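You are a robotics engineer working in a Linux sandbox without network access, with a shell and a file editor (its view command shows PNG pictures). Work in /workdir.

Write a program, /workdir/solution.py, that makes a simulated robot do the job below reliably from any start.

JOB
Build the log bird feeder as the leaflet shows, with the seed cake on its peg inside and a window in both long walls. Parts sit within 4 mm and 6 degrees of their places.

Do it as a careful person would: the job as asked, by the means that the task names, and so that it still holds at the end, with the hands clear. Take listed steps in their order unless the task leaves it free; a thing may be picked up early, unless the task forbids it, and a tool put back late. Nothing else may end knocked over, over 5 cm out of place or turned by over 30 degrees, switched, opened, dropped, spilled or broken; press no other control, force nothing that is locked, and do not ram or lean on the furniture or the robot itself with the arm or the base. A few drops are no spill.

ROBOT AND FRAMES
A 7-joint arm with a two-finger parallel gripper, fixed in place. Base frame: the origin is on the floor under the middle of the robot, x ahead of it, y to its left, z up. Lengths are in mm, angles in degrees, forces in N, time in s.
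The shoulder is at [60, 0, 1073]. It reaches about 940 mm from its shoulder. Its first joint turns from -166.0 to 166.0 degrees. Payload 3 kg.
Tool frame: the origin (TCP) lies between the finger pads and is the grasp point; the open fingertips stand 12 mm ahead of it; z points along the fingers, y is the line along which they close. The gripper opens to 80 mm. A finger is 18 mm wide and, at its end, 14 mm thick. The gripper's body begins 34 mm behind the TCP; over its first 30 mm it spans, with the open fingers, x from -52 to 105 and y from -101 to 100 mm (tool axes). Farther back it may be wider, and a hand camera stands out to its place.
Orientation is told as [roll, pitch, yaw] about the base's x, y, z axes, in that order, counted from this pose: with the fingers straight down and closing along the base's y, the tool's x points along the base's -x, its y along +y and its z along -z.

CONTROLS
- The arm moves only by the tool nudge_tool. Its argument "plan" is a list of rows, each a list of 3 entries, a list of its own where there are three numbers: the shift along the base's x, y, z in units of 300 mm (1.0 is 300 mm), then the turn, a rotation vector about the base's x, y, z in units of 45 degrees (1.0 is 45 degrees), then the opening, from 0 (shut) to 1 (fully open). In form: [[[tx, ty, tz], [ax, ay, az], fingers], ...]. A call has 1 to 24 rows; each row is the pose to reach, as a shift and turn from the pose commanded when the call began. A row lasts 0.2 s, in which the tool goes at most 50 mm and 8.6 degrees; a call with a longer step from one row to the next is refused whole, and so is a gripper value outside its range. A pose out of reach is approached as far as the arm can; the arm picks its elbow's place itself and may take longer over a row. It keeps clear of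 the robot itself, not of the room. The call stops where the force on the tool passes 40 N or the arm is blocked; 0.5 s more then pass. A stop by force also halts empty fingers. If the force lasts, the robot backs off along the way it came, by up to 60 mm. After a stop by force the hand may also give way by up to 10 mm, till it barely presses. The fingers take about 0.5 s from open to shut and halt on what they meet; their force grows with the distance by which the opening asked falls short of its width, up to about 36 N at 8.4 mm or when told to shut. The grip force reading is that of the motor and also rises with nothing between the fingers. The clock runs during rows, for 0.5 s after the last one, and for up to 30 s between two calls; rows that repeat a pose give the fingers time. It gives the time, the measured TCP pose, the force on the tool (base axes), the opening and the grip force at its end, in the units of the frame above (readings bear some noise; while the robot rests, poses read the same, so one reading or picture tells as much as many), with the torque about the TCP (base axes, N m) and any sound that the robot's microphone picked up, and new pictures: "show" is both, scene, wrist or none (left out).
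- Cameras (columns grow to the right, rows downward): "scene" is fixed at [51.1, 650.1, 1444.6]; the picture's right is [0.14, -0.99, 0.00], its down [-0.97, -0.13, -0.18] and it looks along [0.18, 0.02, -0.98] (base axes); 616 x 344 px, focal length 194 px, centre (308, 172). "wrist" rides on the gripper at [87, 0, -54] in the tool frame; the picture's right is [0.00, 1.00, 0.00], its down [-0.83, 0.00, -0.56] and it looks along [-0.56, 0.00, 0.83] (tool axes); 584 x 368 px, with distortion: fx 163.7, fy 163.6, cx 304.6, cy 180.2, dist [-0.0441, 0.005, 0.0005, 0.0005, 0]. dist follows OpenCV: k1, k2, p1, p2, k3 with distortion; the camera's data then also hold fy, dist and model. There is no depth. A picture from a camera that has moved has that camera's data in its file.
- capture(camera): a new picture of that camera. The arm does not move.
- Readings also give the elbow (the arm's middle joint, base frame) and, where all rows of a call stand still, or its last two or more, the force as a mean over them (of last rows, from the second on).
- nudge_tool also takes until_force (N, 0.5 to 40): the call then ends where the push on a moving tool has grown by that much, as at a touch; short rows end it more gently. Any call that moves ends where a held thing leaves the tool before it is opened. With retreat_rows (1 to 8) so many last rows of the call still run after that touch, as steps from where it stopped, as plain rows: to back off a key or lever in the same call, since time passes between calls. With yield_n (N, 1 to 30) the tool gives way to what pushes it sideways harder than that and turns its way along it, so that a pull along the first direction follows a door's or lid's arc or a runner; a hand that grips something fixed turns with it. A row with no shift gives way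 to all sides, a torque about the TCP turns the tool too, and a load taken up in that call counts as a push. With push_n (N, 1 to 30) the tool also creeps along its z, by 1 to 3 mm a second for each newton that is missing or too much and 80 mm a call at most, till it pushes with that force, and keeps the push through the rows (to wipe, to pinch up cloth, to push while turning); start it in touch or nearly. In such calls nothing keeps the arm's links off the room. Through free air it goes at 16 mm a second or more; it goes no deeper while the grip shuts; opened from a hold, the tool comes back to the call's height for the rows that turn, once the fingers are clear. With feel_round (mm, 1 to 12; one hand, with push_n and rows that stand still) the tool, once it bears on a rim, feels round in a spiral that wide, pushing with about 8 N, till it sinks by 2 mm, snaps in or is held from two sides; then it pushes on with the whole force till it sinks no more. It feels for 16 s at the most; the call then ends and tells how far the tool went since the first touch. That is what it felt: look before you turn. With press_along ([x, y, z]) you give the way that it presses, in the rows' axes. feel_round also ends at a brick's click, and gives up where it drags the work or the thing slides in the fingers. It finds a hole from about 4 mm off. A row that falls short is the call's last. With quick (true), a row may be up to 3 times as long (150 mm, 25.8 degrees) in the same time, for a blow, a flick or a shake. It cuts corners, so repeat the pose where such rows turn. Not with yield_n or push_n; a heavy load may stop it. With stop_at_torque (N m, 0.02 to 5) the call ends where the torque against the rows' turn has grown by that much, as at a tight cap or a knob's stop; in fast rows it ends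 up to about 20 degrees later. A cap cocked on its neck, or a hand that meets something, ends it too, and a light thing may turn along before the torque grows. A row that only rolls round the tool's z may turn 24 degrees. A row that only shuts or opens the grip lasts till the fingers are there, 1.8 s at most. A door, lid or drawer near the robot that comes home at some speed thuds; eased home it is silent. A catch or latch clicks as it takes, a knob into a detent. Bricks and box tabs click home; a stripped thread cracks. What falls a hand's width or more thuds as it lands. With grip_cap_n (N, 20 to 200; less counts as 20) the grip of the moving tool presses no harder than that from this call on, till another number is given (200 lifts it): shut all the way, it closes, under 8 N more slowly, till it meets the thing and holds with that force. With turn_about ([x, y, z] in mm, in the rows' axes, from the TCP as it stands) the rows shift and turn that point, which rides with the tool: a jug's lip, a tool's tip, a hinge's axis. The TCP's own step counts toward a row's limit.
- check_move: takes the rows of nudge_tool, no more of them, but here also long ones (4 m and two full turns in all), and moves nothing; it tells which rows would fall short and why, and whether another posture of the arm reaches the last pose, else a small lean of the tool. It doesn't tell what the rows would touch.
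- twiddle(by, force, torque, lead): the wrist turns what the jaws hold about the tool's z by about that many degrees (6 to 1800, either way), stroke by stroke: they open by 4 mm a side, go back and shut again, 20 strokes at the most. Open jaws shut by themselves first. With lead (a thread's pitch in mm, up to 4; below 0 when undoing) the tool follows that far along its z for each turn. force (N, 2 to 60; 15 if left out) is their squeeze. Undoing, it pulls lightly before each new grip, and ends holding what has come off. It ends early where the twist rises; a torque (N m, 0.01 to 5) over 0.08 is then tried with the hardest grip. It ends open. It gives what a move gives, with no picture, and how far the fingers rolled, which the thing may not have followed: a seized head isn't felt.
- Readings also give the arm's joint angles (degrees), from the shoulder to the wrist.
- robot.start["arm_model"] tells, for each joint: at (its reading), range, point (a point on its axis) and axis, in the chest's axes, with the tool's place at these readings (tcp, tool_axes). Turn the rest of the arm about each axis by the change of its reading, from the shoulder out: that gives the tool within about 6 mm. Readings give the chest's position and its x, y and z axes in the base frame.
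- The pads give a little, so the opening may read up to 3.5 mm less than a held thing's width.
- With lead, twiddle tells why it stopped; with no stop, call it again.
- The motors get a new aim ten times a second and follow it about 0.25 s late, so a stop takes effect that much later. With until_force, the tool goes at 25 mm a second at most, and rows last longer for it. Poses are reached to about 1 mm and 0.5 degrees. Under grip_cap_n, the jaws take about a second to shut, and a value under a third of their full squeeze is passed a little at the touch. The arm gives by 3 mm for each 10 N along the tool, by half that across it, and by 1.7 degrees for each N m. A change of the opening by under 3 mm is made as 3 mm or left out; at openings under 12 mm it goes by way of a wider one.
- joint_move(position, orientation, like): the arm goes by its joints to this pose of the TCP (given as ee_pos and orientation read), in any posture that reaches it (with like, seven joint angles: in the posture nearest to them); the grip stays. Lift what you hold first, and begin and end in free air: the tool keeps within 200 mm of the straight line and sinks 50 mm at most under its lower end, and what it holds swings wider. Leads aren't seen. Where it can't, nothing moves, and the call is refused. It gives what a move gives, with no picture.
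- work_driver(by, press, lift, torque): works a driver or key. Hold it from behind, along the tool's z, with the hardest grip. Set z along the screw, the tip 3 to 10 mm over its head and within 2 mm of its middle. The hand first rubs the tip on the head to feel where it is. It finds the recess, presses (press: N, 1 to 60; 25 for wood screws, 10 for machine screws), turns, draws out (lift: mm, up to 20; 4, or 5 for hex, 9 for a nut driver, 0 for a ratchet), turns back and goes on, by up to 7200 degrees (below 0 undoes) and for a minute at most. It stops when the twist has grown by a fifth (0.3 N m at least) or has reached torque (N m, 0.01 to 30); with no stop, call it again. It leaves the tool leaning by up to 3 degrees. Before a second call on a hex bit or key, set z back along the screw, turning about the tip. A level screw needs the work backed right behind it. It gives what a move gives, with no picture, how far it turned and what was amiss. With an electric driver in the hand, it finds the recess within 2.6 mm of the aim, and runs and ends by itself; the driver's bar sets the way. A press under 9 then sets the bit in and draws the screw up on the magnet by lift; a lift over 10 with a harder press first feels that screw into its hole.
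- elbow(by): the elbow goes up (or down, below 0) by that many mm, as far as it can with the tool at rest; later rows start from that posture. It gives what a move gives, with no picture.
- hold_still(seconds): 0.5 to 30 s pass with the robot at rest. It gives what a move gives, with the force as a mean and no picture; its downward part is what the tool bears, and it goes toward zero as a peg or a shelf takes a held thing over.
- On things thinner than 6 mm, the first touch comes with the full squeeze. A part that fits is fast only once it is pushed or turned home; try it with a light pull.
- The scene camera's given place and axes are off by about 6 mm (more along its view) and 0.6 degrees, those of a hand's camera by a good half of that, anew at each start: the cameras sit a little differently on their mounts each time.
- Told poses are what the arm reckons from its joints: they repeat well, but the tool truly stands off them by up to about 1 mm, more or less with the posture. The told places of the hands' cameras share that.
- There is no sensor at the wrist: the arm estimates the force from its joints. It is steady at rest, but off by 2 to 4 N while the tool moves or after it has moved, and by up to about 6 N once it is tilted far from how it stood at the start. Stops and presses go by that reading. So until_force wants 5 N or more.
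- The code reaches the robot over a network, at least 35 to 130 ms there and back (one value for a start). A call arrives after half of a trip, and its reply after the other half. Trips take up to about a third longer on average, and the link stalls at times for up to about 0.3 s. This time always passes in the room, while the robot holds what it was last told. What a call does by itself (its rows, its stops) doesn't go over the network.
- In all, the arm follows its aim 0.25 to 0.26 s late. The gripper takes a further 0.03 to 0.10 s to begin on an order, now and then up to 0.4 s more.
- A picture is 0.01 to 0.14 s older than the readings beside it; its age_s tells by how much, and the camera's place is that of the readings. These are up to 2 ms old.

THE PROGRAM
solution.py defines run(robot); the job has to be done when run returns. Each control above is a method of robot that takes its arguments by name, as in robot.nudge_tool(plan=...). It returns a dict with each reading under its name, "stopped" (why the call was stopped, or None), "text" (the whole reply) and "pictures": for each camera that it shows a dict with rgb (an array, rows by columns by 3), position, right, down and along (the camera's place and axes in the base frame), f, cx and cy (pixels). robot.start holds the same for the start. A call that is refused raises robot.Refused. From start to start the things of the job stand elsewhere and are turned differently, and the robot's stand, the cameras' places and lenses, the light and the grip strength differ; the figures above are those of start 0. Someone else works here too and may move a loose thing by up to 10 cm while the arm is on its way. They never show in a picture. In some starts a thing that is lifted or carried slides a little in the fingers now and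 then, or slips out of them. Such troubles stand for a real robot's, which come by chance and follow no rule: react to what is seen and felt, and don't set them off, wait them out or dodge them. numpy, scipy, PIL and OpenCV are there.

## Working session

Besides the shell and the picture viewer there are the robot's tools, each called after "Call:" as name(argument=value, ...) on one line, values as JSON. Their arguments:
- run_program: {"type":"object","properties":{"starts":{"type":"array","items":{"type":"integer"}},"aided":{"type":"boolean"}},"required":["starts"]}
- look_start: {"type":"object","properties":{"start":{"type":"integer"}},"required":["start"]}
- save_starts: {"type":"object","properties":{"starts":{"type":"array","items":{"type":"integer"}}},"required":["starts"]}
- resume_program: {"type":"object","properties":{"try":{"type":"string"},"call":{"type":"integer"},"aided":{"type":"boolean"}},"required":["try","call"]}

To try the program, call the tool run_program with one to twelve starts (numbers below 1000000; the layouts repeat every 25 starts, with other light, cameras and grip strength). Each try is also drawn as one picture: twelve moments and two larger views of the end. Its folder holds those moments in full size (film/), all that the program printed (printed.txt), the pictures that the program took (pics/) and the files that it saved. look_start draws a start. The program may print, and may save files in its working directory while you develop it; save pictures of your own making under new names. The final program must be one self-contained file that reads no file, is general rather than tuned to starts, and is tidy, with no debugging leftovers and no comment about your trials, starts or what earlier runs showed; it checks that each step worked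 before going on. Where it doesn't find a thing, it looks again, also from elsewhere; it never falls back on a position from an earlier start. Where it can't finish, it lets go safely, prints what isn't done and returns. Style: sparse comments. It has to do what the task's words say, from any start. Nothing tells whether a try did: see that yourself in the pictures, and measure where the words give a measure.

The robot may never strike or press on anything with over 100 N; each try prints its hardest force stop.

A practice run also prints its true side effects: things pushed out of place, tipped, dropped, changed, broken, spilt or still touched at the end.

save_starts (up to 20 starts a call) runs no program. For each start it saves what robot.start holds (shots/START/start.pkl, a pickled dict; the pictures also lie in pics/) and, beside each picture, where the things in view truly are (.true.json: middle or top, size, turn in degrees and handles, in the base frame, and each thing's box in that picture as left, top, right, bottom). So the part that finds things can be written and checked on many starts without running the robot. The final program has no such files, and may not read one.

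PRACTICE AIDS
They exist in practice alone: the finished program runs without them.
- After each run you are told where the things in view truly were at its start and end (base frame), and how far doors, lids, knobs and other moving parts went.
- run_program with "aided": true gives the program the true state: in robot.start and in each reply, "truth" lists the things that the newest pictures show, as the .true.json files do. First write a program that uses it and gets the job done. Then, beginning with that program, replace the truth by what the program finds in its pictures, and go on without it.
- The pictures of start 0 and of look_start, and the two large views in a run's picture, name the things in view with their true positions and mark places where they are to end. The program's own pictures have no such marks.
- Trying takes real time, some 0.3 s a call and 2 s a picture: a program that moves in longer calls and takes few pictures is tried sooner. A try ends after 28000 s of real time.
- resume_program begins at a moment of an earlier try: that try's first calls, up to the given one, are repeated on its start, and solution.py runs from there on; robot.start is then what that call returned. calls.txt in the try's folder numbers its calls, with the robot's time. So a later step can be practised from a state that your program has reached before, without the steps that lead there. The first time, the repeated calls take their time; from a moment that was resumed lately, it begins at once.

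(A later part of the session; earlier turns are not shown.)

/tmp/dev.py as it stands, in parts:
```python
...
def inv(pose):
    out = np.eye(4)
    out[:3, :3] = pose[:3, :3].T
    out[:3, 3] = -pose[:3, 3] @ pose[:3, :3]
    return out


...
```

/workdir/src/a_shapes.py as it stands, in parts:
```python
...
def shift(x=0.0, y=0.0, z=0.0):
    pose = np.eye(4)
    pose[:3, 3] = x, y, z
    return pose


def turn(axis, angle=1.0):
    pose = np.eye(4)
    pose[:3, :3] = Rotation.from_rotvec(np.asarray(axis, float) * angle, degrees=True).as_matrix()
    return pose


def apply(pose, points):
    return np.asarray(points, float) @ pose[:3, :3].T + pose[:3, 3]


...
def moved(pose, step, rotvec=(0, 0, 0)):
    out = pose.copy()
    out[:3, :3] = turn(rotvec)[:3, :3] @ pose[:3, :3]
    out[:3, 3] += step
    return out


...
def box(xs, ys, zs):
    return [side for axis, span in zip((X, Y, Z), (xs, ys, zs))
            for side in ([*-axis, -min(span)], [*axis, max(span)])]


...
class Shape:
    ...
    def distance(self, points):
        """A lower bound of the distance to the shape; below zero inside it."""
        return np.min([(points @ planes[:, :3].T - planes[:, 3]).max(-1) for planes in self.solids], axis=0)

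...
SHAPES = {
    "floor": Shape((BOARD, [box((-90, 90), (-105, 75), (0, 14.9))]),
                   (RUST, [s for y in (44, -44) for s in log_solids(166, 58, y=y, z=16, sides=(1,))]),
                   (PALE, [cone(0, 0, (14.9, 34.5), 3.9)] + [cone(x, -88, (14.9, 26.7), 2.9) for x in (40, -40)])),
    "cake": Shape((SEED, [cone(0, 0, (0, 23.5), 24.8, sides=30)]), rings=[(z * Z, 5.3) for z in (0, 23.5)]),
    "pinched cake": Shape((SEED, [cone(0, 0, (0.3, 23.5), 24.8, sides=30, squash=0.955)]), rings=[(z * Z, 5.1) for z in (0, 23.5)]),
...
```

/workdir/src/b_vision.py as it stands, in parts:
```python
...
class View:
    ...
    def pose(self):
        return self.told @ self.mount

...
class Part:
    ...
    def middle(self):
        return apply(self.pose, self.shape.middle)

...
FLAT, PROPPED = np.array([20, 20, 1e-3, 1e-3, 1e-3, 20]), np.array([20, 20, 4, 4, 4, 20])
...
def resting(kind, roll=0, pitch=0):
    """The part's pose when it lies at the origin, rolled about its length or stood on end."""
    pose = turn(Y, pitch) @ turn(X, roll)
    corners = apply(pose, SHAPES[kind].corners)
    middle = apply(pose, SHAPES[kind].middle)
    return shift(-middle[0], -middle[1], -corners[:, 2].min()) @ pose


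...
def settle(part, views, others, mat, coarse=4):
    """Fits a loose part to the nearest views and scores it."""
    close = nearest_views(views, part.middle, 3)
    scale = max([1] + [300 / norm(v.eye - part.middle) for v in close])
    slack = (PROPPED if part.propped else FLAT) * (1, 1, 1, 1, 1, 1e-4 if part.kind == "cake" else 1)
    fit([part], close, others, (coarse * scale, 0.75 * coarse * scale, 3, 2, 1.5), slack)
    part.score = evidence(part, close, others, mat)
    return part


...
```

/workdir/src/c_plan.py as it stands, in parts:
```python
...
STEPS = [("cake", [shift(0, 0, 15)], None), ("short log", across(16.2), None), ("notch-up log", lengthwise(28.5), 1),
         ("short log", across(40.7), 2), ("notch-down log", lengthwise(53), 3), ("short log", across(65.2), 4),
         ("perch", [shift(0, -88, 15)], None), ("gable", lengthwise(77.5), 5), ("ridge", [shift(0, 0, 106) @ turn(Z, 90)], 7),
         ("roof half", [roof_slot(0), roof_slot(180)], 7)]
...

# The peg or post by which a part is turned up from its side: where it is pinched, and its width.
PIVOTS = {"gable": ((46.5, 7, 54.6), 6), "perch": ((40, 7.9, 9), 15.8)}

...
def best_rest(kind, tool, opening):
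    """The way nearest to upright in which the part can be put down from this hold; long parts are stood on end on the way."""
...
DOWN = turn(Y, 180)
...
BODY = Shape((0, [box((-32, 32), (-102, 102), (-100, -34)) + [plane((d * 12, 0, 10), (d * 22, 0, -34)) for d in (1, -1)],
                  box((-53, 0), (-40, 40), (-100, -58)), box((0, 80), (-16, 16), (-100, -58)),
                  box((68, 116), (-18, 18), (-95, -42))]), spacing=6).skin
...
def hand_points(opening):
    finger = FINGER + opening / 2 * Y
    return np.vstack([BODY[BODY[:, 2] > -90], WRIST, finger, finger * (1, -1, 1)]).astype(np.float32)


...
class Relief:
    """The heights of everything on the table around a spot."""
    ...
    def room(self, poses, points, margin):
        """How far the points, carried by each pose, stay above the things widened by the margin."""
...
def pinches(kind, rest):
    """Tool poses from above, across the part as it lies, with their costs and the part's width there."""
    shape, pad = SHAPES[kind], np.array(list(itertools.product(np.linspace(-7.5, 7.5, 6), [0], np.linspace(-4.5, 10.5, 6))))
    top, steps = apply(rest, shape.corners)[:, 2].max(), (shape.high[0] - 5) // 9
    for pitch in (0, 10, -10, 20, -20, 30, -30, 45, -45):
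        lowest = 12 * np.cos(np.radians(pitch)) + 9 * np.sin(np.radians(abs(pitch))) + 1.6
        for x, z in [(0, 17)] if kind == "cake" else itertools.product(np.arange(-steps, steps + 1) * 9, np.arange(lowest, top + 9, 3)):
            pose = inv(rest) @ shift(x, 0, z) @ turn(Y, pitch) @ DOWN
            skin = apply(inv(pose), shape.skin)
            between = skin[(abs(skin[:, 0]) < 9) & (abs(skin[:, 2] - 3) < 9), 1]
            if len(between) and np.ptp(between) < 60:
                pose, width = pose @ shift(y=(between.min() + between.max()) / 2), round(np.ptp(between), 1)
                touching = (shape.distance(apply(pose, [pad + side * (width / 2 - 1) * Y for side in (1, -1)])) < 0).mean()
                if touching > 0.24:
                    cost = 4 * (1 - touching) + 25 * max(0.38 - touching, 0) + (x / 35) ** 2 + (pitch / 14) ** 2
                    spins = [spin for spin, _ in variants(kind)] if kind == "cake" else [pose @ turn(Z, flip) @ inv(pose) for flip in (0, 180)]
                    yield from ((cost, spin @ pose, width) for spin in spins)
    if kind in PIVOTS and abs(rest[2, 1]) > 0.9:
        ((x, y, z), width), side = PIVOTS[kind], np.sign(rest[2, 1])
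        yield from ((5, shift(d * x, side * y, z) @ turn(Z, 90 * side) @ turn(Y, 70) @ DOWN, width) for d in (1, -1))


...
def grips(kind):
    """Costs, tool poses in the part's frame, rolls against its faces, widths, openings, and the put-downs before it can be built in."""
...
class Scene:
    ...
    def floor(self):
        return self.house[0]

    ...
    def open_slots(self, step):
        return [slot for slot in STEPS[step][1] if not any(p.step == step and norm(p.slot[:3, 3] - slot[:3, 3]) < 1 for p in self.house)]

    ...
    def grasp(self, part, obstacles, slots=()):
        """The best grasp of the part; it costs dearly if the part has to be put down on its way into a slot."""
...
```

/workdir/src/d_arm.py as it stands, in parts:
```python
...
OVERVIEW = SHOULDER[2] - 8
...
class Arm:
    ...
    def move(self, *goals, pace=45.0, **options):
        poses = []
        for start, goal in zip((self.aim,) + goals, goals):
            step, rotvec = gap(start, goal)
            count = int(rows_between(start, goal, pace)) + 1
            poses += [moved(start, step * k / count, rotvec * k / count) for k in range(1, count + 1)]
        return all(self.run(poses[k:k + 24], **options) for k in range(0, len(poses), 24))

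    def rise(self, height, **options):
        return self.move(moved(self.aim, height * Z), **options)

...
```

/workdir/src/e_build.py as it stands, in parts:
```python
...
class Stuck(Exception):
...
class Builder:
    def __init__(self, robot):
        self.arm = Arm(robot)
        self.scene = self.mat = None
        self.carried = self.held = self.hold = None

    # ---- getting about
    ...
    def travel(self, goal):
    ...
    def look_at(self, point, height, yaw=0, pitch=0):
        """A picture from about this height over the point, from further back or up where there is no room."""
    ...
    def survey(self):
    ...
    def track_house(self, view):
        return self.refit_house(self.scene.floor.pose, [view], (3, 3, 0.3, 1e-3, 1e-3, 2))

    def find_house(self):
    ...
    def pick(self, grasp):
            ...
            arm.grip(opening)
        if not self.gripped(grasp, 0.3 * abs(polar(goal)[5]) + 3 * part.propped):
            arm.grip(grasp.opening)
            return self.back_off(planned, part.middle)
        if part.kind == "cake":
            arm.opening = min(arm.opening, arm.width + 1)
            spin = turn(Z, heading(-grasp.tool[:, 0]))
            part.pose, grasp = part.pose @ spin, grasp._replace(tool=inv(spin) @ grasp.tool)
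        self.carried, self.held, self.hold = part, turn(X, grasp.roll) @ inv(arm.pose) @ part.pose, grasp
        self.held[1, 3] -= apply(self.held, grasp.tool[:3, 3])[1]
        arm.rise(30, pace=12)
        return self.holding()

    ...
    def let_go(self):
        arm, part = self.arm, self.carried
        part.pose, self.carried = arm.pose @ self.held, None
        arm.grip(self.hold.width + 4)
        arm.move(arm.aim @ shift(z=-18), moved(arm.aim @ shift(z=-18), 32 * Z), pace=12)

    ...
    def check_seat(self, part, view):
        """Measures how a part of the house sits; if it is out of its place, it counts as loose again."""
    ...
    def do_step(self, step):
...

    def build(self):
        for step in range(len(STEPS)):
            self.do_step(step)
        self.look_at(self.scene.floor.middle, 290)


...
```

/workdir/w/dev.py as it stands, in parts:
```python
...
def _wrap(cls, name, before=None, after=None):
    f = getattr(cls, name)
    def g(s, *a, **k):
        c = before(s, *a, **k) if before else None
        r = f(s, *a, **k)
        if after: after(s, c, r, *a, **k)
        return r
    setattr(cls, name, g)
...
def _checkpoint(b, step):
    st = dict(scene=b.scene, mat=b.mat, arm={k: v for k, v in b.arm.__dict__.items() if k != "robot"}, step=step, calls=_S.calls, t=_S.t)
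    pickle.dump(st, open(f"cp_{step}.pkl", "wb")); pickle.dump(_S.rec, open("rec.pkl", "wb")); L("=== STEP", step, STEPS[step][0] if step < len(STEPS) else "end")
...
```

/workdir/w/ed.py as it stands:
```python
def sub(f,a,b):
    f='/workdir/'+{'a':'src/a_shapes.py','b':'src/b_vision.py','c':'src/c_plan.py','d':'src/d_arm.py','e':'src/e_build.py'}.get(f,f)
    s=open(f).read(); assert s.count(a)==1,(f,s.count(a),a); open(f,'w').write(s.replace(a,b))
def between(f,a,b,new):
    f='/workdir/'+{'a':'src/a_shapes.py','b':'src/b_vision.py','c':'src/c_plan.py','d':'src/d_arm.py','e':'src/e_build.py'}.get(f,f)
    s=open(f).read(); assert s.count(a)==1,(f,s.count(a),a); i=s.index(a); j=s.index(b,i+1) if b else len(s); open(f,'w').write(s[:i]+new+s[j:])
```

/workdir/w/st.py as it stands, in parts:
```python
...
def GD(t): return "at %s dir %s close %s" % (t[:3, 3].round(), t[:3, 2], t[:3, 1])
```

```bash
cd /workdir; cat mk.sh; cat w/dev.py; cat w/hooks.py; cat w/exp_drop.py; cat w/sum.sh; cat w/ed.py
```

```text
#!/bin/bash
cd /workdir; if [ "$1" = final ]; then cat src/[a-y]_*.py > solution.py; else cat src/[a-y]_*.py w/dev.py > solution.py; fi; python3 -m py_compile solution.py && wc -l solution.py


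# ======== development harness (not part of the final program)
import sys, types, pickle, time, glob, os, traceback
np.set_printoptions(precision=2, suppress=True, linewidth=220)
_m = types.ModuleType("sol"); _m.__dict__.update(globals()); sys.modules["sol"] = _m
for _c in list(globals().values()):
    if isinstance(_c, type) and _c.__module__ == __name__: _c.__module__ = "sol"
_log = open("log.txt", "w"); _S = types.SimpleNamespace(calls=0, pics=0, t=0, b=None, rec=[], t0=time.time(), tag="", replies=[])
OPT = dict(w.split("=") for w in open("/workdir/dev.txt").read().split()); START = os.getcwd().split("start")[-1]
def L(*a): print("%4d %4.0f %4.0f" % (_S.calls, _S.t, time.time() - _S.t0), *a, file=_log, flush=True)
def V6(a, b): d = inv(a) @ b; return np.concatenate(gap(np.eye(4), d))
def GD(t):
    r = Rotation.from_matrix((t @ DOWN)[:3, :3]).as_euler("xyz", degrees=True)
    return "at %s dir %s close %s" % (t[:3, 3].round(), t[:3, 2], t[:3, 1])
def strip(o): return {**o, "pictures": {c: {**p, "rgb": None} for c, p in o.get("pictures", {}).items()}}
class Proxy:
    def __init__(s, r): s.r = r; s.start = r.start; s.Refused = r.Refused
    def __getattr__(s, n):
        f = getattr(s.r, n)
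        def g(**k):
            o = f(**k); _S.calls += 1; _S.t = o.get("t", _S.t)
            if n == "capture": _S.pics += 1
            if o.get("stopped") and "as much as was asked" not in o["stopped"]: L("STOP", o["stopped"], o["ee_pos"], o["wrist_force"], o["width"])
            for key in o:
                if "sound" in key or "hear" in key: L("SOUND", o[key])
            if n != "capture": _S.last = o
            _S.replies.append((n, k, strip(o)))
            return o
        return g
def _wrap(cls, name, before=None, after=None):
    f = getattr(cls, name)
    def g(s, *a, **k):
        c = before(s, *a, **k) if before else None
        r = f(s, *a, **k)
        if after: after(s, c, r, *a, **k)
        return r
    setattr(cls, name, g)
def _rec(tag, b, view, part=None):
    _S.rec.append(dict(tag=tag, pic=view.n, tool=view.tool, width=view.w, mount=view.mount.copy(), mat=b.mat, table=b.scene.table,
                       parts=[(p.kind, p.pose.copy(), "me" if p is part else "house" if p in b.scene.house else "loose") for p in b.scene.others(None)]))
def _look(s, c, v): v.n, v.w = _S.pics, s.width
_wrap(Arm, "look", None, _look)
def _checkpoint(b, step):
    st = dict(scene=b.scene, mat=b.mat, arm={k: v for k, v in b.arm.__dict__.items() if k != "robot"}, step=step, calls=_S.calls, t=_S.t)
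    pickle.dump(st, open(f"cp_{step}.pkl", "wb")); pickle.dump(_S.rec, open("rec.pkl", "wb")); L("=== STEP", step, STEPS[step][0] if step < len(STEPS) else "end")
exec(open("/workdir/w/hooks.py").read())
_run = run
def run(robot):
    robot = Proxy(robot); _S.t = robot.start["t"]
    try:
        if robot.start["t"] > 1:
            folder, step = open("/workdir/resume.txt").read().split()
            st = pickle.load(open(f"/workdir/runs/{folder}/cp_{step}.pkl", "rb"))
            def survey(b):
                b.scene, b.mat = st["scene"], st["mat"]; b.arm.__dict__.update(st["arm"]); _S.calls = st["calls"]
            Builder.survey = survey
            do = Builder.do_step
            Builder.do_step = lambda b, k: None if k < st["step"] else do(b, k)
        elif "skip" in OPT:
            st = pickle.load(open(sorted(f for r in OPT["skip"].split(",") for f in glob.glob(f"/workdir/runs/{r}_start{START}/cp_0.pkl"))[-1], "rb"))
            def survey(b):
                b.scene, b.mat, b.arm.mount = st["scene"], st["mat"], st["arm"]["mount"]
                b.swing(450, heading(b.scene.floor.middle - SHOULDER)); b.arm.straighten(); b.arm.look()
            Builder.survey = survey
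        Part.propped = False
        if "until" in OPT:
            do2 = Builder.do_step
            Builder.do_step = lambda b, k: None if k > int(OPT["until"]) else do2(b, k)
        if "exp" in OPT: exec(open("/workdir/w/" + OPT["exp"]).read(), globals())
        _run(robot)
    except Exception:
        L(traceback.format_exc()); raise
    finally:
        pickle.dump((strip(robot.start), _S.replies), open("replies.pkl", "wb")); pickle.dump(_S.rec, open("rec.pkl", "wb")); L("END pics", _S.pics)
        print("real %.0f s, %d pictures" % (time.time() - _S.t0, _S.pics))
_wrap(Builder, "do_step", lambda b, k: _checkpoint(b, k))
_wrap(Builder, "survey", None, lambda b, c, r: L("survey z %.2f" % b.scene.table, V6(np.eye(4), b.arm.mount), "floor", b.scene.floor.middle, "%.1f" % heading(b.scene.floor.pose[:, 0]), " ".join("%s:%.0f" % (p.kind[:7], 100 * p.score) for p in b.scene.loose)))
_wrap(Builder, "pick", lambda b, g: L("pick", g.part.kind, g.part.middle.round(), "c%.1f" % g.cost, GD(g.tool), "open %.0f" % g.opening), lambda b, c, r, g: r or L("  PICK FAILED", b.arm.width))
_wrap(Builder, "still_there", lambda b, p, v: p.pose, lambda b, c, r, p, v: (L("  there", r, p.kind, "%.2f" % p.score, V6(c, p.pose)), _rec("there", b, v, p)))
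_wrap(Builder, "track_held", lambda b, v: b.held, lambda b, c, r, v: (L("  held %.2f" % b.carried.score, V6(c, b.held), "w", b.arm.width), _rec("held", b, v, b.carried)))
_wrap(Builder, "track_house", lambda b, v: b.scene.floor.pose, lambda b, c, r, v: L("  house", r, V6(c, b.scene.floor.pose)))
_wrap(Builder, "slot_pose", None, lambda b, c, r, k, s, v: (L("  slot", V6(b.scene.floor.pose @ s, r)), _rec("slot", b, v, b.carried)))
_wrap(Builder, "check_seat", lambda b, p, v: (_S.__dict__.update(sv=v), p.pose)[1], lambda b, c, r, p, v: (L("  seated" if p in b.scene.house else "  NOT SEATED", "%.2f" % p.score, V6(b.scene.floor.pose @ p.slot, p.pose)), _rec("seated", b, v, p)))
_wrap(Builder, "set_aside", lambda b, k: L("  SET ASIDE"))
def _miss(b): return [(k[0], b.lacking(k)) for k in FAMILIES if b.lacking(k)]
_wrap(Builder, "search", lambda b, a: (L("  SEARCH", _miss(b), a), list(b.scene.loose))[1], lambda b, c, r, a: L("  SEARCHED", [(p.kind, p.middle.round(), round(p.score, 2), p.pose[2, :3], p.propped) for p in b.scene.loose if p not in c], "missing", _miss(b)))
def _spot(b, c, r, views, *a):
    L("   spotted", len(views), a[1:], [(p.kind, p.middle.round(), round(p.score, 2), p.pose[2, :3], p.propped) for p in r])
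    b.scene.loose += r
    for v in views[:4]: _rec("spot", b, v, r[0] if r else None)
    b.scene.loose = [p for p in b.scene.loose if p not in r]
    _S.nspot = getattr(_S, "nspot", 0) + 1
    pickle.dump(dict(scene=b.scene, mat=b.mat, views=[(v.n, v.tool, v.w) for v in views], mount=b.arm.mount, args=a), open(f"spot_{_S.nspot}.pkl", "wb"))
_wrap(Builder, "spot_missing", None, _spot)
_wrap(Builder, "find_house", lambda b: b.scene.floor.pose, lambda b, c, r: L("  HOUSE MOVED", V6(c, b.scene.floor.pose)))
_wrap(Builder, "review", None, lambda b, c, r, v, k: r and (L("  GONE", [(p.kind, p.middle) for p in r]), _rec("gone", b, v)))
_wrap(Builder, "back_off", lambda b, p, a: L("  BACK OFF", V6(p, b.arm.pose), b.arm.width))
def _ins(b, seat): _S.seat = seat; _S.b = b; L("  insert from", V6(seat, b.arm.pose @ b.held))
def _ins2(b, c, r, seat): _S.seat = None; L("  inserted" if r else "  INSERT FAILED")
_wrap(Builder, "insert", _ins, _ins2)
_S.seat = None
def _run2(a, c, r, poses, **k):
    if _S.seat is not None: L("    ", "down" if k else "ring", V6(_S.seat, a.pose @ _S.b.held), _S.last["wrist_force"])
_wrap(Arm, "run", None, _run2)
_wrap(Arm, "grip", None, lambda a, c, r, o, **k: o or L("  grip", a.width, _S.last["finger_force"]))
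_wrap(Arm, "straighten", lambda a: _S.last["joint angles"], lambda a, c, r: L("  straighten", c, _S.last["joint angles"]))
_wrap(Builder, "travel", None, lambda b, c, r, g: r or L("  TRAVEL FAILED", polar(g), polar(b.arm.pose), _S.last["joint angles"], [_S.last[k] for k in _S.last if "reach" in k]))
_wrap(Builder, "look_at", None, lambda b, c, r, *a: None)
_wrap(Builder, "track_held", lambda b, v: b.held, lambda b, c, r, v: (abs(V6(c, b.held)).max() > 2.5 or b.carried.score < 0.4) and L("  SLID", b.carried.kind, "%.2f" % b.carried.score, V6(c, b.held)))
def _build(b):
    arm, scene = b.arm, b.scene
    for kind in OPT["kinds"].split("/")[int(START) % 2].replace("_", " ").split(","):
        L("#### TEST", kind)
        g = min((scene.grasp(p, scene.others(p)) for p in scene.loose if p.kind == kind and p.pose[2, 2] > .99), key=lambda g: g.cost)
        if not b.pick(g): continue
        spot = scene.free_spot(b.carried, b.held, 24, 0)
        if not b.carry(spot.pose, 80): continue
        aim = arm.aim; side = 1 if (aim[:3, 1] @ (aim[:3, 3] - SHOULDER)) < 0 else -1
        arm.move(aim @ turn(X, 65 * side)); arm.grip(40); arm.move(aim); arm.grip(0)
        known = [p for p in scene.loose if p is not b.carried]
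        b.holding()
        for k in range(6):
            new = [p for p in scene.loose if piece(p.kind) == piece(kind) and not any(norm(p.middle - q.middle) < 8 for q in known)]
            if not new: L("#### LOST"); break
            p = new[0]; L("#### STATE", p.kind, p.middle, p.pose[2, :3], p.score)
            if p.pose[2, 2] > 0.99: break
            g = scene.next_grasp(p)
            if g.tool is None: L("#### NO GRASP"); break
            if b.pick(g): b.set_aside(0)
            if g.part is not p: known.append(g.part)
Builder.build = _build
#!/bin/bash
# sum.sh RUN: the notable lines of each try
for d in /workdir/runs/$1_*; do echo "## $(basename $d) $(grep '=== STEP' $d/log.txt | tail -1 | cut -c1-40) rings $(grep -c ' ring ' $d/log.txt) | $(tail -1 $d/log.txt)"; grep -E 'STOP|FAILED|NOT SEATED|ASIDE|SEARCH|GONE|BACK OFF|SOUND|False|Error|SLID|DRAG|ROLL|CHECK|MOVED' $d/log.txt | grep -vE 'SLID cake|left the tool.* 4[5-8]\.[0-9]$' | sed 's/; the commanded pose is now the measured one//' | cut -c1-${W:-190} | head -${H:-14}; done
def sub(f,a,b):
    f='/workdir/'+{'a':'src/a_shapes.py','b':'src/b_vision.py','c':'src/c_plan.py','d':'src/d_arm.py','e':'src/e_build.py'}.get(f,f)
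    s=open(f).read(); assert s.count(a)==1,(f,s.count(a),a); open(f,'w').write(s.replace(a,b))
def between(f,a,b,new):
    f='/workdir/'+{'a':'src/a_shapes.py','b':'src/b_vision.py','c':'src/c_plan.py','d':'src/d_arm.py','e':'src/e_build.py'}.get(f,f)
    s=open(f).read(); assert s.count(a)==1,(f,s.count(a),a); i=s.index(a); j=s.index(b,i+1) if b else len(s); open(f,'w').write(s[:i]+new+s[j:])
```

```bash
cd /workdir; ls; ls w; cat w/t6.py; cat w/t7.py; cat w/show.py; cat w/st.py
```

```text
__pycache__
bak
dev.txt
mk.sh
pics
resume.txt
runs
shots
solution.py
src
start0
w
a.png
a1.png
arm0.py
b.pkl
b.png
b2.py
base.py
bench.py
bund.py
c1.py
c2.py
c3.py
c4.py
c5.py
c6.py
c7.py
cakes.py
calls.py
det0.pkl
det1.pkl
det10.pkl
det11.pkl
det12.pkl
det13.pkl
det14.pkl
det15.pkl
det16.pkl
det17.pkl
det18.pkl
det19.pkl
det2.pkl
det20.pkl
det21.pkl
det22.pkl
det23.pkl
det24.pkl
det3.pkl
det5.pkl
det6.pkl
det7.pkl
det8.pkl
det9.pkl
dev.py
ed.py
ev1.py
exp1.py
exp2.py
exp3.py
exp4.py
exp5.py
exp_c2.py
exp_drop.py
g1.py
g2.py
g3.py
g4.py
geo.py
h1.py
hooks.py
ins.py
leaf0.pkl
leaf1.pkl
leaf10.pkl
leaf11.pkl
leaf12.pkl
leaf13.pkl
leaf14.pkl
leaf15.pkl
leaf16.pkl
leaf17.pkl
leaf18.pkl
leaf19.pkl
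leaf2.pkl
leaf20.pkl
leaf21.pkl
leaf22.pkl
leaf23.pkl
leaf24.pkl
leaf3.pkl
leaf5.pkl
leaf6.pkl
leaf7.pkl
leaf8.pkl
leaf9.pkl
m0.png
m1.png
m2.png
m3.png
m4.png
meas.py
mon.sh
mont.py
mos.py
mos2.py
o1.txt
o2.txt
pics.py
q.py
replay.py
runs.txt
sh.py
show.py
st.py
stats.py
sum.sh
t1.py
t2.py
t3.py
t4.py
t5.py
t6.py
t7.py
t8.py
v1.py
v2.py
v3.py
v4.py
views.py
from st import *
for k in BUILD:
    t0=time.time(); c,p,r,w,o,d=grips(k); print(k,len(c),np.bincount(d),'%.1fs'%(time.time()-t0))
    for rest in rests(k):
        up=(rest.pose@p)[:,2,2]<-UPRIGHT
        itself = Relief([apply(rest.pose, SHAPES[k].skin)], 0, np.zeros(3), 250)
        ok=[i for i in np.nonzero(up)[0] if itself.room(rest.pose@p[None,i],hand_points(o[i]),0)[0]>0 and apply(rest.pose@p[i],hand_points(o[i]))[:,2].min()>1.4]
        if np.allclose(rest.pose,rest.release) and k!='notch-down log':
            i=ok[0] if ok else None
            print('   up',rest.pose[2,:3].round(1),len(ok),*([d[i],'%.1f'%c[i],GD(p[i]),r[i],w[i],o[i]] if ok else []))
from st import *
for kind in PIVOTS:
    rest=resting(kind,90); itself = Relief([apply(rest, SHAPES[kind].skin)], 0, np.zeros(3), 250)
    (x,y,z),lean,w=PIVOTS[kind]
    for lean in (10,15,20,23):
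      y=-SHAPES[kind].high[1]+1.6+9*np.sin(np.radians(lean))+12*np.cos(np.radians(lean))
      for dz in (-2,-1,0,1,2):
        pose=shift(x,y,z+dz)@turn(Z,90)@turn(Y,90-lean)@DOWN
        out=[]
        for op in (round(w+3),round(w+6)):
            pts=hand_points(op); out+= [itself.room(rest@pose[None],pts,0)[0], SHAPES[kind].distance(apply(pose,pts)).min()]
        r=best_rest(kind,pose,round(w+4))
        low=[apply(resting(kind,a)@pose,hand_points(round(w+4)))[:,2].min() for a in (15,20)]
        print(kind,lean,'y %.1f'%y,z+dz,np.array(out),r.regrasps,np.array(low),'stud',apply(pose,(-5.5,0,8.2))[1:],apply(pose,(5.5,0,8.2))[1:])
"""show.py RUN i j ... : overlays of recorded fits (no indices: list them)"""
from base import *
import sys
def records(run):
    folder=glob.glob(f'/workdir/runs/{run}*')[0]
    rec=pickle.load(open(folder+'/rec.pkl','rb')); start,replies=pickle.load(open(folder+'/replies.pkl','rb'))
    caps=[o['pictures']['wrist'] for n,k,o in replies if n=='capture']
    pics=sorted(glob.glob(folder+'/pics/*_wrist.png'),key=lambda f:int(os.path.basename(f).split('_')[0]))[-len(caps):]
    def get(i):
        r=rec[i]; p=dict(caps[r['pic']-1]); p['rgb']=cv2.imread(pics[r['pic']-1])[:,:,::-1].copy()
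        return r,View(p,r['tool'],r['width'],r['mount']),[Part(k,q) for k,q,_ in r['parts']]
    return rec,get
if __name__=='__main__':
    rec,get=records(sys.argv[1])
    if len(sys.argv)==2: print(' | '.join('%d %s %s'%(i,r['tag'],''.join(k[:7] for k,_,w in r['parts'] if w=='me')) for i,r in enumerate(rec)))
    else:
        K=float(os.environ.get('K',2)); crop=tuple(map(int,os.environ.get('C','20,300,140,470').split(','))); ims=[]
        for i in map(int,sys.argv[2:]):
            r,v,P=get(i); ims.append(overlay(v,P if not os.environ.get('RAW') else [],K,crop))
        sheet(ims,min(len(ims),int(os.environ.get('N',2))),'/workdir/w/a.png')
from show import *
import types
_m=types.ModuleType('sol'); _m.__dict__.update(globals()); sys.modules['sol']=_m
def scene_at(run,i,step):
    folder=glob.glob(f'/workdir/runs/{run}*')[0]; rec=pickle.load(open(folder+'/rec.pkl','rb')); r=rec[i]
    sc=pickle.load(open(f'{folder}/cp_{step}.pkl','rb'))['scene']; old=sc.house
    sc.house=[Part(k,q) for k,q,w in r['parts'] if w=='house']; sc.loose=[Part(k,q) for k,q,w in r['parts'] if w!='house']
    for p,o in zip(sc.house,old): p.step,p.slot=o.step,o.slot
    for p in sc.house+sc.loose: p.pose[:3,:3]=Rotation.from_matrix(p.pose[:3,:3]).as_matrix()
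    me=[p for p,(k,q,w) in zip(sc.loose,[x for x in r['parts'] if x[2]!='house']) if w=='me']
    return sc,(me or [None])[0],r
def GD(t): return "at %s dir %s close %s" % (t[:3, 3].round(), t[:3, 2], t[:3, 1])
```

```bash
cd /workdir; cp -r src bak/src_ctx6; cd w; cat > /tmp/e1.py <<'EOF'
from ed import *
sub('c','box((-53, 0), (-40, 40), (-100, -58)), box((0, 80), (-16, 16), (-100, -58)),','box((-53, 0), (-40, 40), (-100, -46)), box((0, 80), (-16, 16), (-100, -46)),')
sub('e','arm.move(arm.aim @ shift(z=-18), moved(arm.aim @ shift(z=-18), 32 * Z), pace=12)','arm.move(arm.aim @ shift(z=-30), moved(arm.aim @ shift(z=-30), 20 * Z), pace=12)')
sub('b','''    slack = (PROPPED if part.propped else FLAT) *''','''    slack = (PROPPED if part.propped or abs(part.pose[2, 0]) > 0.9 else FLAT) *''')
EOF
python3 /tmp/e1.py 2>&1 || PYTHONPATH=. python3 /tmp/e1.py; cat base.py | head -20; cd ..; ./mk.sh; cd w; OMP_NUM_THREADS=1 python3 t6.py
```

```text
Traceback (most recent call last):
  File "/tmp/e1.py", line 1, in <module>
    from ed import *
ModuleNotFoundError: No module named 'ed'
import json,time,glob,pickle,os
exec(''.join(open(f).read() for f in sorted(glob.glob('/workdir/src/[a-y]_*.py'))))
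np.set_printoptions(precision=2,suppress=True,linewidth=200)
def tool(r): return shift(*r['ee_pos'])@turn(Z,r['orientation'][2])@turn(Y,r['orientation'][1])@turn(X,r['orientation'][0])@turn(Y,180)
def truth(s):
    th={}
    for c in ['scene','wrist']:
        f=f'/workdir/shots/{s}/pics/000_{c}.true.json'
        if os.path.exists(f):
            for t in json.load(open(f))['things']: th[(t['name'],tuple(t['centre']))]=t
    out=[]
    for t in th.values():
        k={'feeder floor':'floor','seed cake':'cake'}.get(t['name'],t['name']);P=shift(*t['centre'][:2],740)@turn(Z,t['yaw'])
        if k=='floor':P=P@shift(0,15,0)
        if k=='roof half':P=P@turn(Z,-90)
        if k=='window log':k='notch-down log' if t['tilt']>90 else 'notch-up log'
        out.append(Part(k,P))
    return out
def load(s): return pickle.load(open(glob.glob(f'/workdir/runs/00[89]_start{s}/shots.pkl')[0],'rb'))
def sheet(ims,nc,fn):
1728 solution.py
cake 168 [120  48] 0.2s
   up [0. 0. 1.] 168 0 1.3 at [ 0.  0. 17.] dir [ 0.  0. -1.] close [0. 1. 0.] 0 49.9 56
short log 6180 [1106 2048  158 2868] 3.2s
   up [0. 0. 1.] 2508 0 0.7 at [ 0.  0. 14.] dir [ 0.  0. -1.] close [0. 1. 0.] 0 18.0 24
   up [-1.  0.  0.] 166 1 12.7 at [-36.  -0.  19.] dir [ 0.71  0.   -0.71] close [ 0. -1.  0.] 0 18.0 24
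   up [1. 0. 0.] 170 1 12.7 at [36.  0. 19.] dir [-0.71  0.   -0.71] close [0. 1. 0.] 0 18.0 24
   up [0. 1. 0.] 341 2 13.8 at [18.  7. 12.] dir [-0.71 -0.71 -0.  ] close [ 0.  0. -1.] 0 24.0 30
   up [ 0. -1.  0.] 341 2 13.8 at [18. -7. 12.] dir [-0.71  0.71 -0.  ] close [0. 0. 1.] 0 24.0 30
   up [ 0.  0. -1.] 848 2 12.7 at [36.  0.  5.] dir [-0.71 -0.    0.71] close [-0. -1. -0.] 0 18.0 24
   up [0.  0.7 0.7] 361 2 15.7 at [18.  6. 18.] dir [-0.71 -0.5  -0.5 ] close [ 0.    0.71 -0.71] 0 23.3 29
   up [ 0.  -0.7  0.7] 357 2 15.7 at [18. -6. 18.] dir [-0.71  0.5  -0.5 ] close [-0.    0.71  0.71] 0 23.3 29
   up [ 0.   0.7 -0.7] 357 2 15.7 at [18.  6.  6.] dir [-0.71 -0.5   0.5 ] close [-0.   -0.71 -0.71] 0 23.3 29
   up [ 0.  -0.7 -0.7] 361 2 15.7 at [18. -6.  6.] dir [-0.71  0.5   0.5 ] close [ 0.   -0.71  0.71] 0 23.3 29
notch-up log 5427 [ 551 1750  150 2976] 3.4s
   up [0. 0. 1.] 1778 0 1.9 at [-36.   0.  14.] dir [ 0.  0. -1.] close [0. 1. 0.] 0 18.0 24
   up [-1.  0.  0.] 124 1 14.0 at [-54.  -0.  16.] dir [ 0.71  0.   -0.71] close [ 0. -1.  0.] 0 18.0 24
   up [1. 0. 0.] 126 1 14.0 at [54.  0. 16.] dir [-0.71  0.   -0.71] close [0. 1. 0.] 0 18.0 24
   up [0. 1. 0.] 362 2 15.1 at [36.  7. 12.] dir [-0.71 -0.71 -0.  ] close [ 0.  0. -1.] 0 24.0 30
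   up [ 0. -1.  0.] 364 2 15.1 at [36. -7. 12.] dir [-0.71  0.71 -0.  ] close [0. 0. 1.] 0 24.0 30
   up [ 0.  0. -1.] 938 2 14.0 at [54. -0.  8.] dir [-0.71 -0.    0.71] close [-0. -1. -0.] 0 18.0 24
   up [0.  0.7 0.7] 290 2 18.1 at [-45.   3.  15.] dir [ 0.71 -0.5  -0.5 ] close [ 0.   -0.71  0.71] 0 23.3 29
   up [ 0.  -0.7  0.7] 286 2 18.6 at [36. -3. 15.] dir [-0.71  0.5  -0.5 ] close [-0.    0.71  0.71] 0 23.3 29
   up [ 0.   0.7 -0.7] 417 2 17.5 at [36.  6.  6.] dir [-0.71 -0.5   0.5 ] close [-0.   -0.71 -0.71] 0 23.3 29
   up [ 0.  -0.7 -0.7] 422 2 17.5 at [36. -6.  6.] dir [-0.71  0.5   0.5 ] close [ 0.   -0.71  0.71] 0 23.3 29
notch-down log 6399 [1413 2099  132 2755] 3.6s
perch 4099 [1520 2199  380] 1.0s
   up [0. 0. 1.] 3353 0 2.0 at [-0.  0. 23.] dir [ 0.  0. -1.] close [0. 1. 0.] 0 9.6 16
   up [0. 1. 0.] 190 2 2.0 at [-0.  6. 24.] dir [ 0. -1. -0.] close [ 0.  0. -1.] 0 10.0 16
   up [ 0. -1.  0.] 190 2 2.0 at [-0. -6. 24.] dir [ 0.  1. -0.] close [0. 0. 1.] 0 10.0 16
gable 12243 [4355 7076  812] 3.0s
   up [0. 0. 1.] 10842 0 0.0 at [ 0.  0. 26.] dir [ 0.  0. -1.] close [0. 1. 0.] 0 18.0 24
   up [0. 1. 0.] 408 1 5.0 at [46.  7. 55.] dir [-0.   -0.94 -0.34] close [-1.  0.  0.] 0 6.0 12
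   up [ 0. -1.  0.] 408 1 5.0 at [46. -7. 55.] dir [-0.    0.94 -0.34] close [1. 0. 0.] 0 6.0 12
ridge 17465 [ 3424 10753   185  3103] 4.3s
   up [0. 0. 1.] 13307 0 0.0 at [ 0.  0. 17.] dir [ 0.  0. -1.] close [0. 1. 0.] 0 13.6 20
   up [-1.  0.  0.] 362 1 13.0 at [-54.  -0.  34.] dir [ 0.71  0.   -0.71] close [ 0. -1.  0.] 0 13.6 20
   up [1. 0. 0.] 361 1 13.0 at [54.  0. 34.] dir [-0.71  0.   -0.71] close [0. 1. 0.] 0 13.6 20
   up [0. 1. 0.] 480 2 13.5 at [27. 10. 20.] dir [-0.71 -0.71 -0.  ] close [ 0.  0. -1.] 0 39.6 46
   up [ 0. -1.  0.] 480 2 13.5 at [ 27. -10.  20.] dir [-0.71  0.71 -0.  ] close [0. 0. 1.] 0 39.6 46
   up [ 0.  0. -1.] 2313 2 13.3 at [27.  0. -4.] dir [-0.71 -0.    0.71] close [-0. -1. -0.] 0 13.6 20
roof half 1848 [ 490 1358] 0.7s
   up [0. 0. 1.] 1774 0 1.3 at [ 0. 17. 20.] dir [ 0.  0. -1.] close [0. 1. 0.] 0 11.3 17
```

```bash
cd /workdir/w; cat > /tmp/e1.py <<'EOF'
from ed import *
sub('c','''# The peg or post by which a part is turned up from its side: where it is pinched, and its width.
PIVOTS = {"gable": ((46.5, 7, 54.6), 6), "perch": ((40, 7.9, 9), 15.8)}''','''# The peg or post by which a part is turned up from its side: where and at what angle it is pinched, and its width.
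PIVOTS = {"gable": ((46.5, 7, 54.6), 70, 6), "perch": ((40, 10, 10.2), 65, 15.8)}''')
sub('c','((x, y, z), width), side = PIVOTS[kind]','((x, y, z), angle, width), side = PIVOTS[kind]')
sub('c','@ turn(Y, 70) @ DOWN, width)','@ turn(Y, angle) @ DOWN, width)')
EOF
PYTHONPATH=. python3 /tmp/e1.py; cat > /tmp/t.py <<'EOF'
from st import *
k='perch'
c,p,r,w,o,d=grips(k)
for i in np.nonzero(w==15.8)[0][:6]: print(c[i],GD(p[i]),d[i])
rest=resting(k,90)
for cost,pose,width in pinches(k,rest):
    if cost==5:
        itself = Relief([apply(rest, SHAPES[k].skin)], 0, np.zeros(3), 250)
        print(GD(pose), itself.room(rest@pose[None],hand_points(22),0), SHAPES[k].distance(apply(pose,hand_points(16))).min(), best_rest(k,pose,20), [apply(resting(k,a)@pose,hand_points(20))[:,2].min() for a in (10,15,-15)])
EOF
OMP_NUM_THREADS=1 PYTHONPATH=. python3 /tmp/t.py
```

```text
Traceback (most recent call last):
  File "/tmp/t.py", line 1, in <module>
    from st import *
  File "/workdir/w/st.py", line 1, in <module>
    from show import *
  File "/workdir/w/show.py", line 2, in <module>
    from base import *
  File "/workdir/w/base.py", line 2, in <module>
    exec(''.join(open(f).read() for f in sorted(glob.glob('/workdir/src/[a-y]_*.py'))))
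    ~~~~^^^^^^^^^^^^^^^^^^^^^^^^^^^^^^^^^^^^^^^^^^^^^^^^^^^^^^^^^^^^^^^^^^^^^^^^^^^^^^^
  File "<string>", line 8, in <module>
ModuleNotFoundError: No module named 'cv2'
```

```bash
cd /workdir/w; echo $PYTHONPATH; cp /tmp/t.py t9.py; OMP_NUM_THREADS=1 python3 t9.py
```

```text
6.469395637512207 at [40. 10. 10.] dir [-0.   -0.91 -0.42] close [-1.  0.  0.] 1
6.469395637512207 at [-40.  10.  10.] dir [-0.   -0.91 -0.42] close [-1.  0.  0.] 1
6.469395637512207 at [ 40. -10.  10.] dir [-0.    0.91 -0.42] close [1. 0. 0.] 1
6.469395637512207 at [-40. -10.  10.] dir [-0.    0.91 -0.42] close [1. 0. 0.] 1
at [40. 10. 10.] dir [-0.   -0.91 -0.42] close [-1.  0.  0.] [3.1] 0.10000000000000142 Rest(regrasps=0, pose=array([[1., 0., 0., 0.],
       [0., 1., 0., 0.],
       [0., 0., 1., 0.],
       [0., 0., 0., 1.]]), release=array([[ 1.  ,  0.  ,  0.  ,  0.  ],
       [ 0.  ,  0.97, -0.26,  4.52],
       [ 0.  ,  0.26,  0.97,  3.17],
       [ 0.  ,  0.  ,  0.  ,  1.  ]])) [np.float64(-3.8563630328858434), np.float64(-0.09148868341335792), np.float64(-34.86701301812272)]
at [-40.  10.  10.] dir [-0.   -0.91 -0.42] close [-1.  0.  0.] [3.1] 0.10000000000000142 Rest(regrasps=0, pose=array([[1., 0., 0., 0.],
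       [0., 1., 0., 0.],
       [0., 0., 1., 0.],
       [0., 0., 0., 1.]]), release=array([[ 1.  ,  0.  ,  0.  ,  0.  ],
       [ 0.  ,  0.97, -0.26,  4.52],
       [ 0.  ,  0.26,  0.97,  3.17],
       [ 0.  ,  0.  ,  0.  ,  1.  ]])) [np.float64(-3.8563630328858434), np.float64(-0.09148868341335792), np.float64(-34.86701301812272)]
```

```bash
cd /workdir/w; cat > t9.py <<'EOF'
from ed import *
sub('e','''        self.carried = self.held = self.hold = None
''','''        self.carried = self.held = self.hold = self.origin = None
''')
sub('e','''        self.carried, self.held, self.hold = part, turn(X, grasp.roll) @ inv(arm.pose) @ part.pose, grasp
''','''        self.carried, self.hold, self.origin = part, grasp, arm.pose
        self.held = turn(X, grasp.roll) @ inv(arm.pose) @ part.pose
''')
between('e','    def build(self):',None,'''    def inspect(self):
        """Looks round the finished house; outer parts that have left their places count as loose again."""
        scene = self.scene
        for part in [p for p in scene.house if p.kind in ("perch", "roof half")]:
            view = self.look_at(part.middle + 0.6 * (part.middle - scene.floor.middle), 130 + part.middle[2] - scene.table)
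            if self.track_house(view):
                self.check_seat(part, view)
            else:
                self.find_house()

    def unfinished(self):
        slots = [self.scene.open_slots(step) if self.scene else STEPS[step][1] for step in range(len(STEPS))]
        return [f"{len(left)} x {kind}" for (kind, _, _), left in zip(STEPS, slots) if left]

    def build(self):
        for _ in range(3):
            for step in range(len(STEPS)):
                self.do_step(step)
            self.inspect()
            if not self.unfinished():
                return
        raise Stuck("parts keep leaving their places")

    def withdraw(self):
        """Takes the hand clear; a part that it still holds goes back to where it was picked up."""
        if self.carried:
            self.travel(moved(self.origin, 20 * Z))
            self.arm.move(moved(self.origin, -4 * Z), pace=2, until_force=7)
            self.let_go()
        self.arm.rise(max(OVERVIEW - self.arm.aim[2, 3], 0))


def run(robot):
    builder = Builder(robot)
    try:
        builder.survey()
        builder.build()
        print("The bird feeder is built.")
    except (Stuck, robot.Refused) as reason:
        print(f"Stopped: {reason}. Not built in: {', '.join(builder.unfinished()) or 'nothing'}.")
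    finally:
        builder.withdraw()
''')
EOF
python3 t9.py; cat >> hooks.py <<'EOF'
_wrap(Builder, "inspect", lambda b: _checkpoint(b, 10))
EOF
cd ..; echo "" > dev.txt; ./mk.sh
```

```text
1758 solution.py
```

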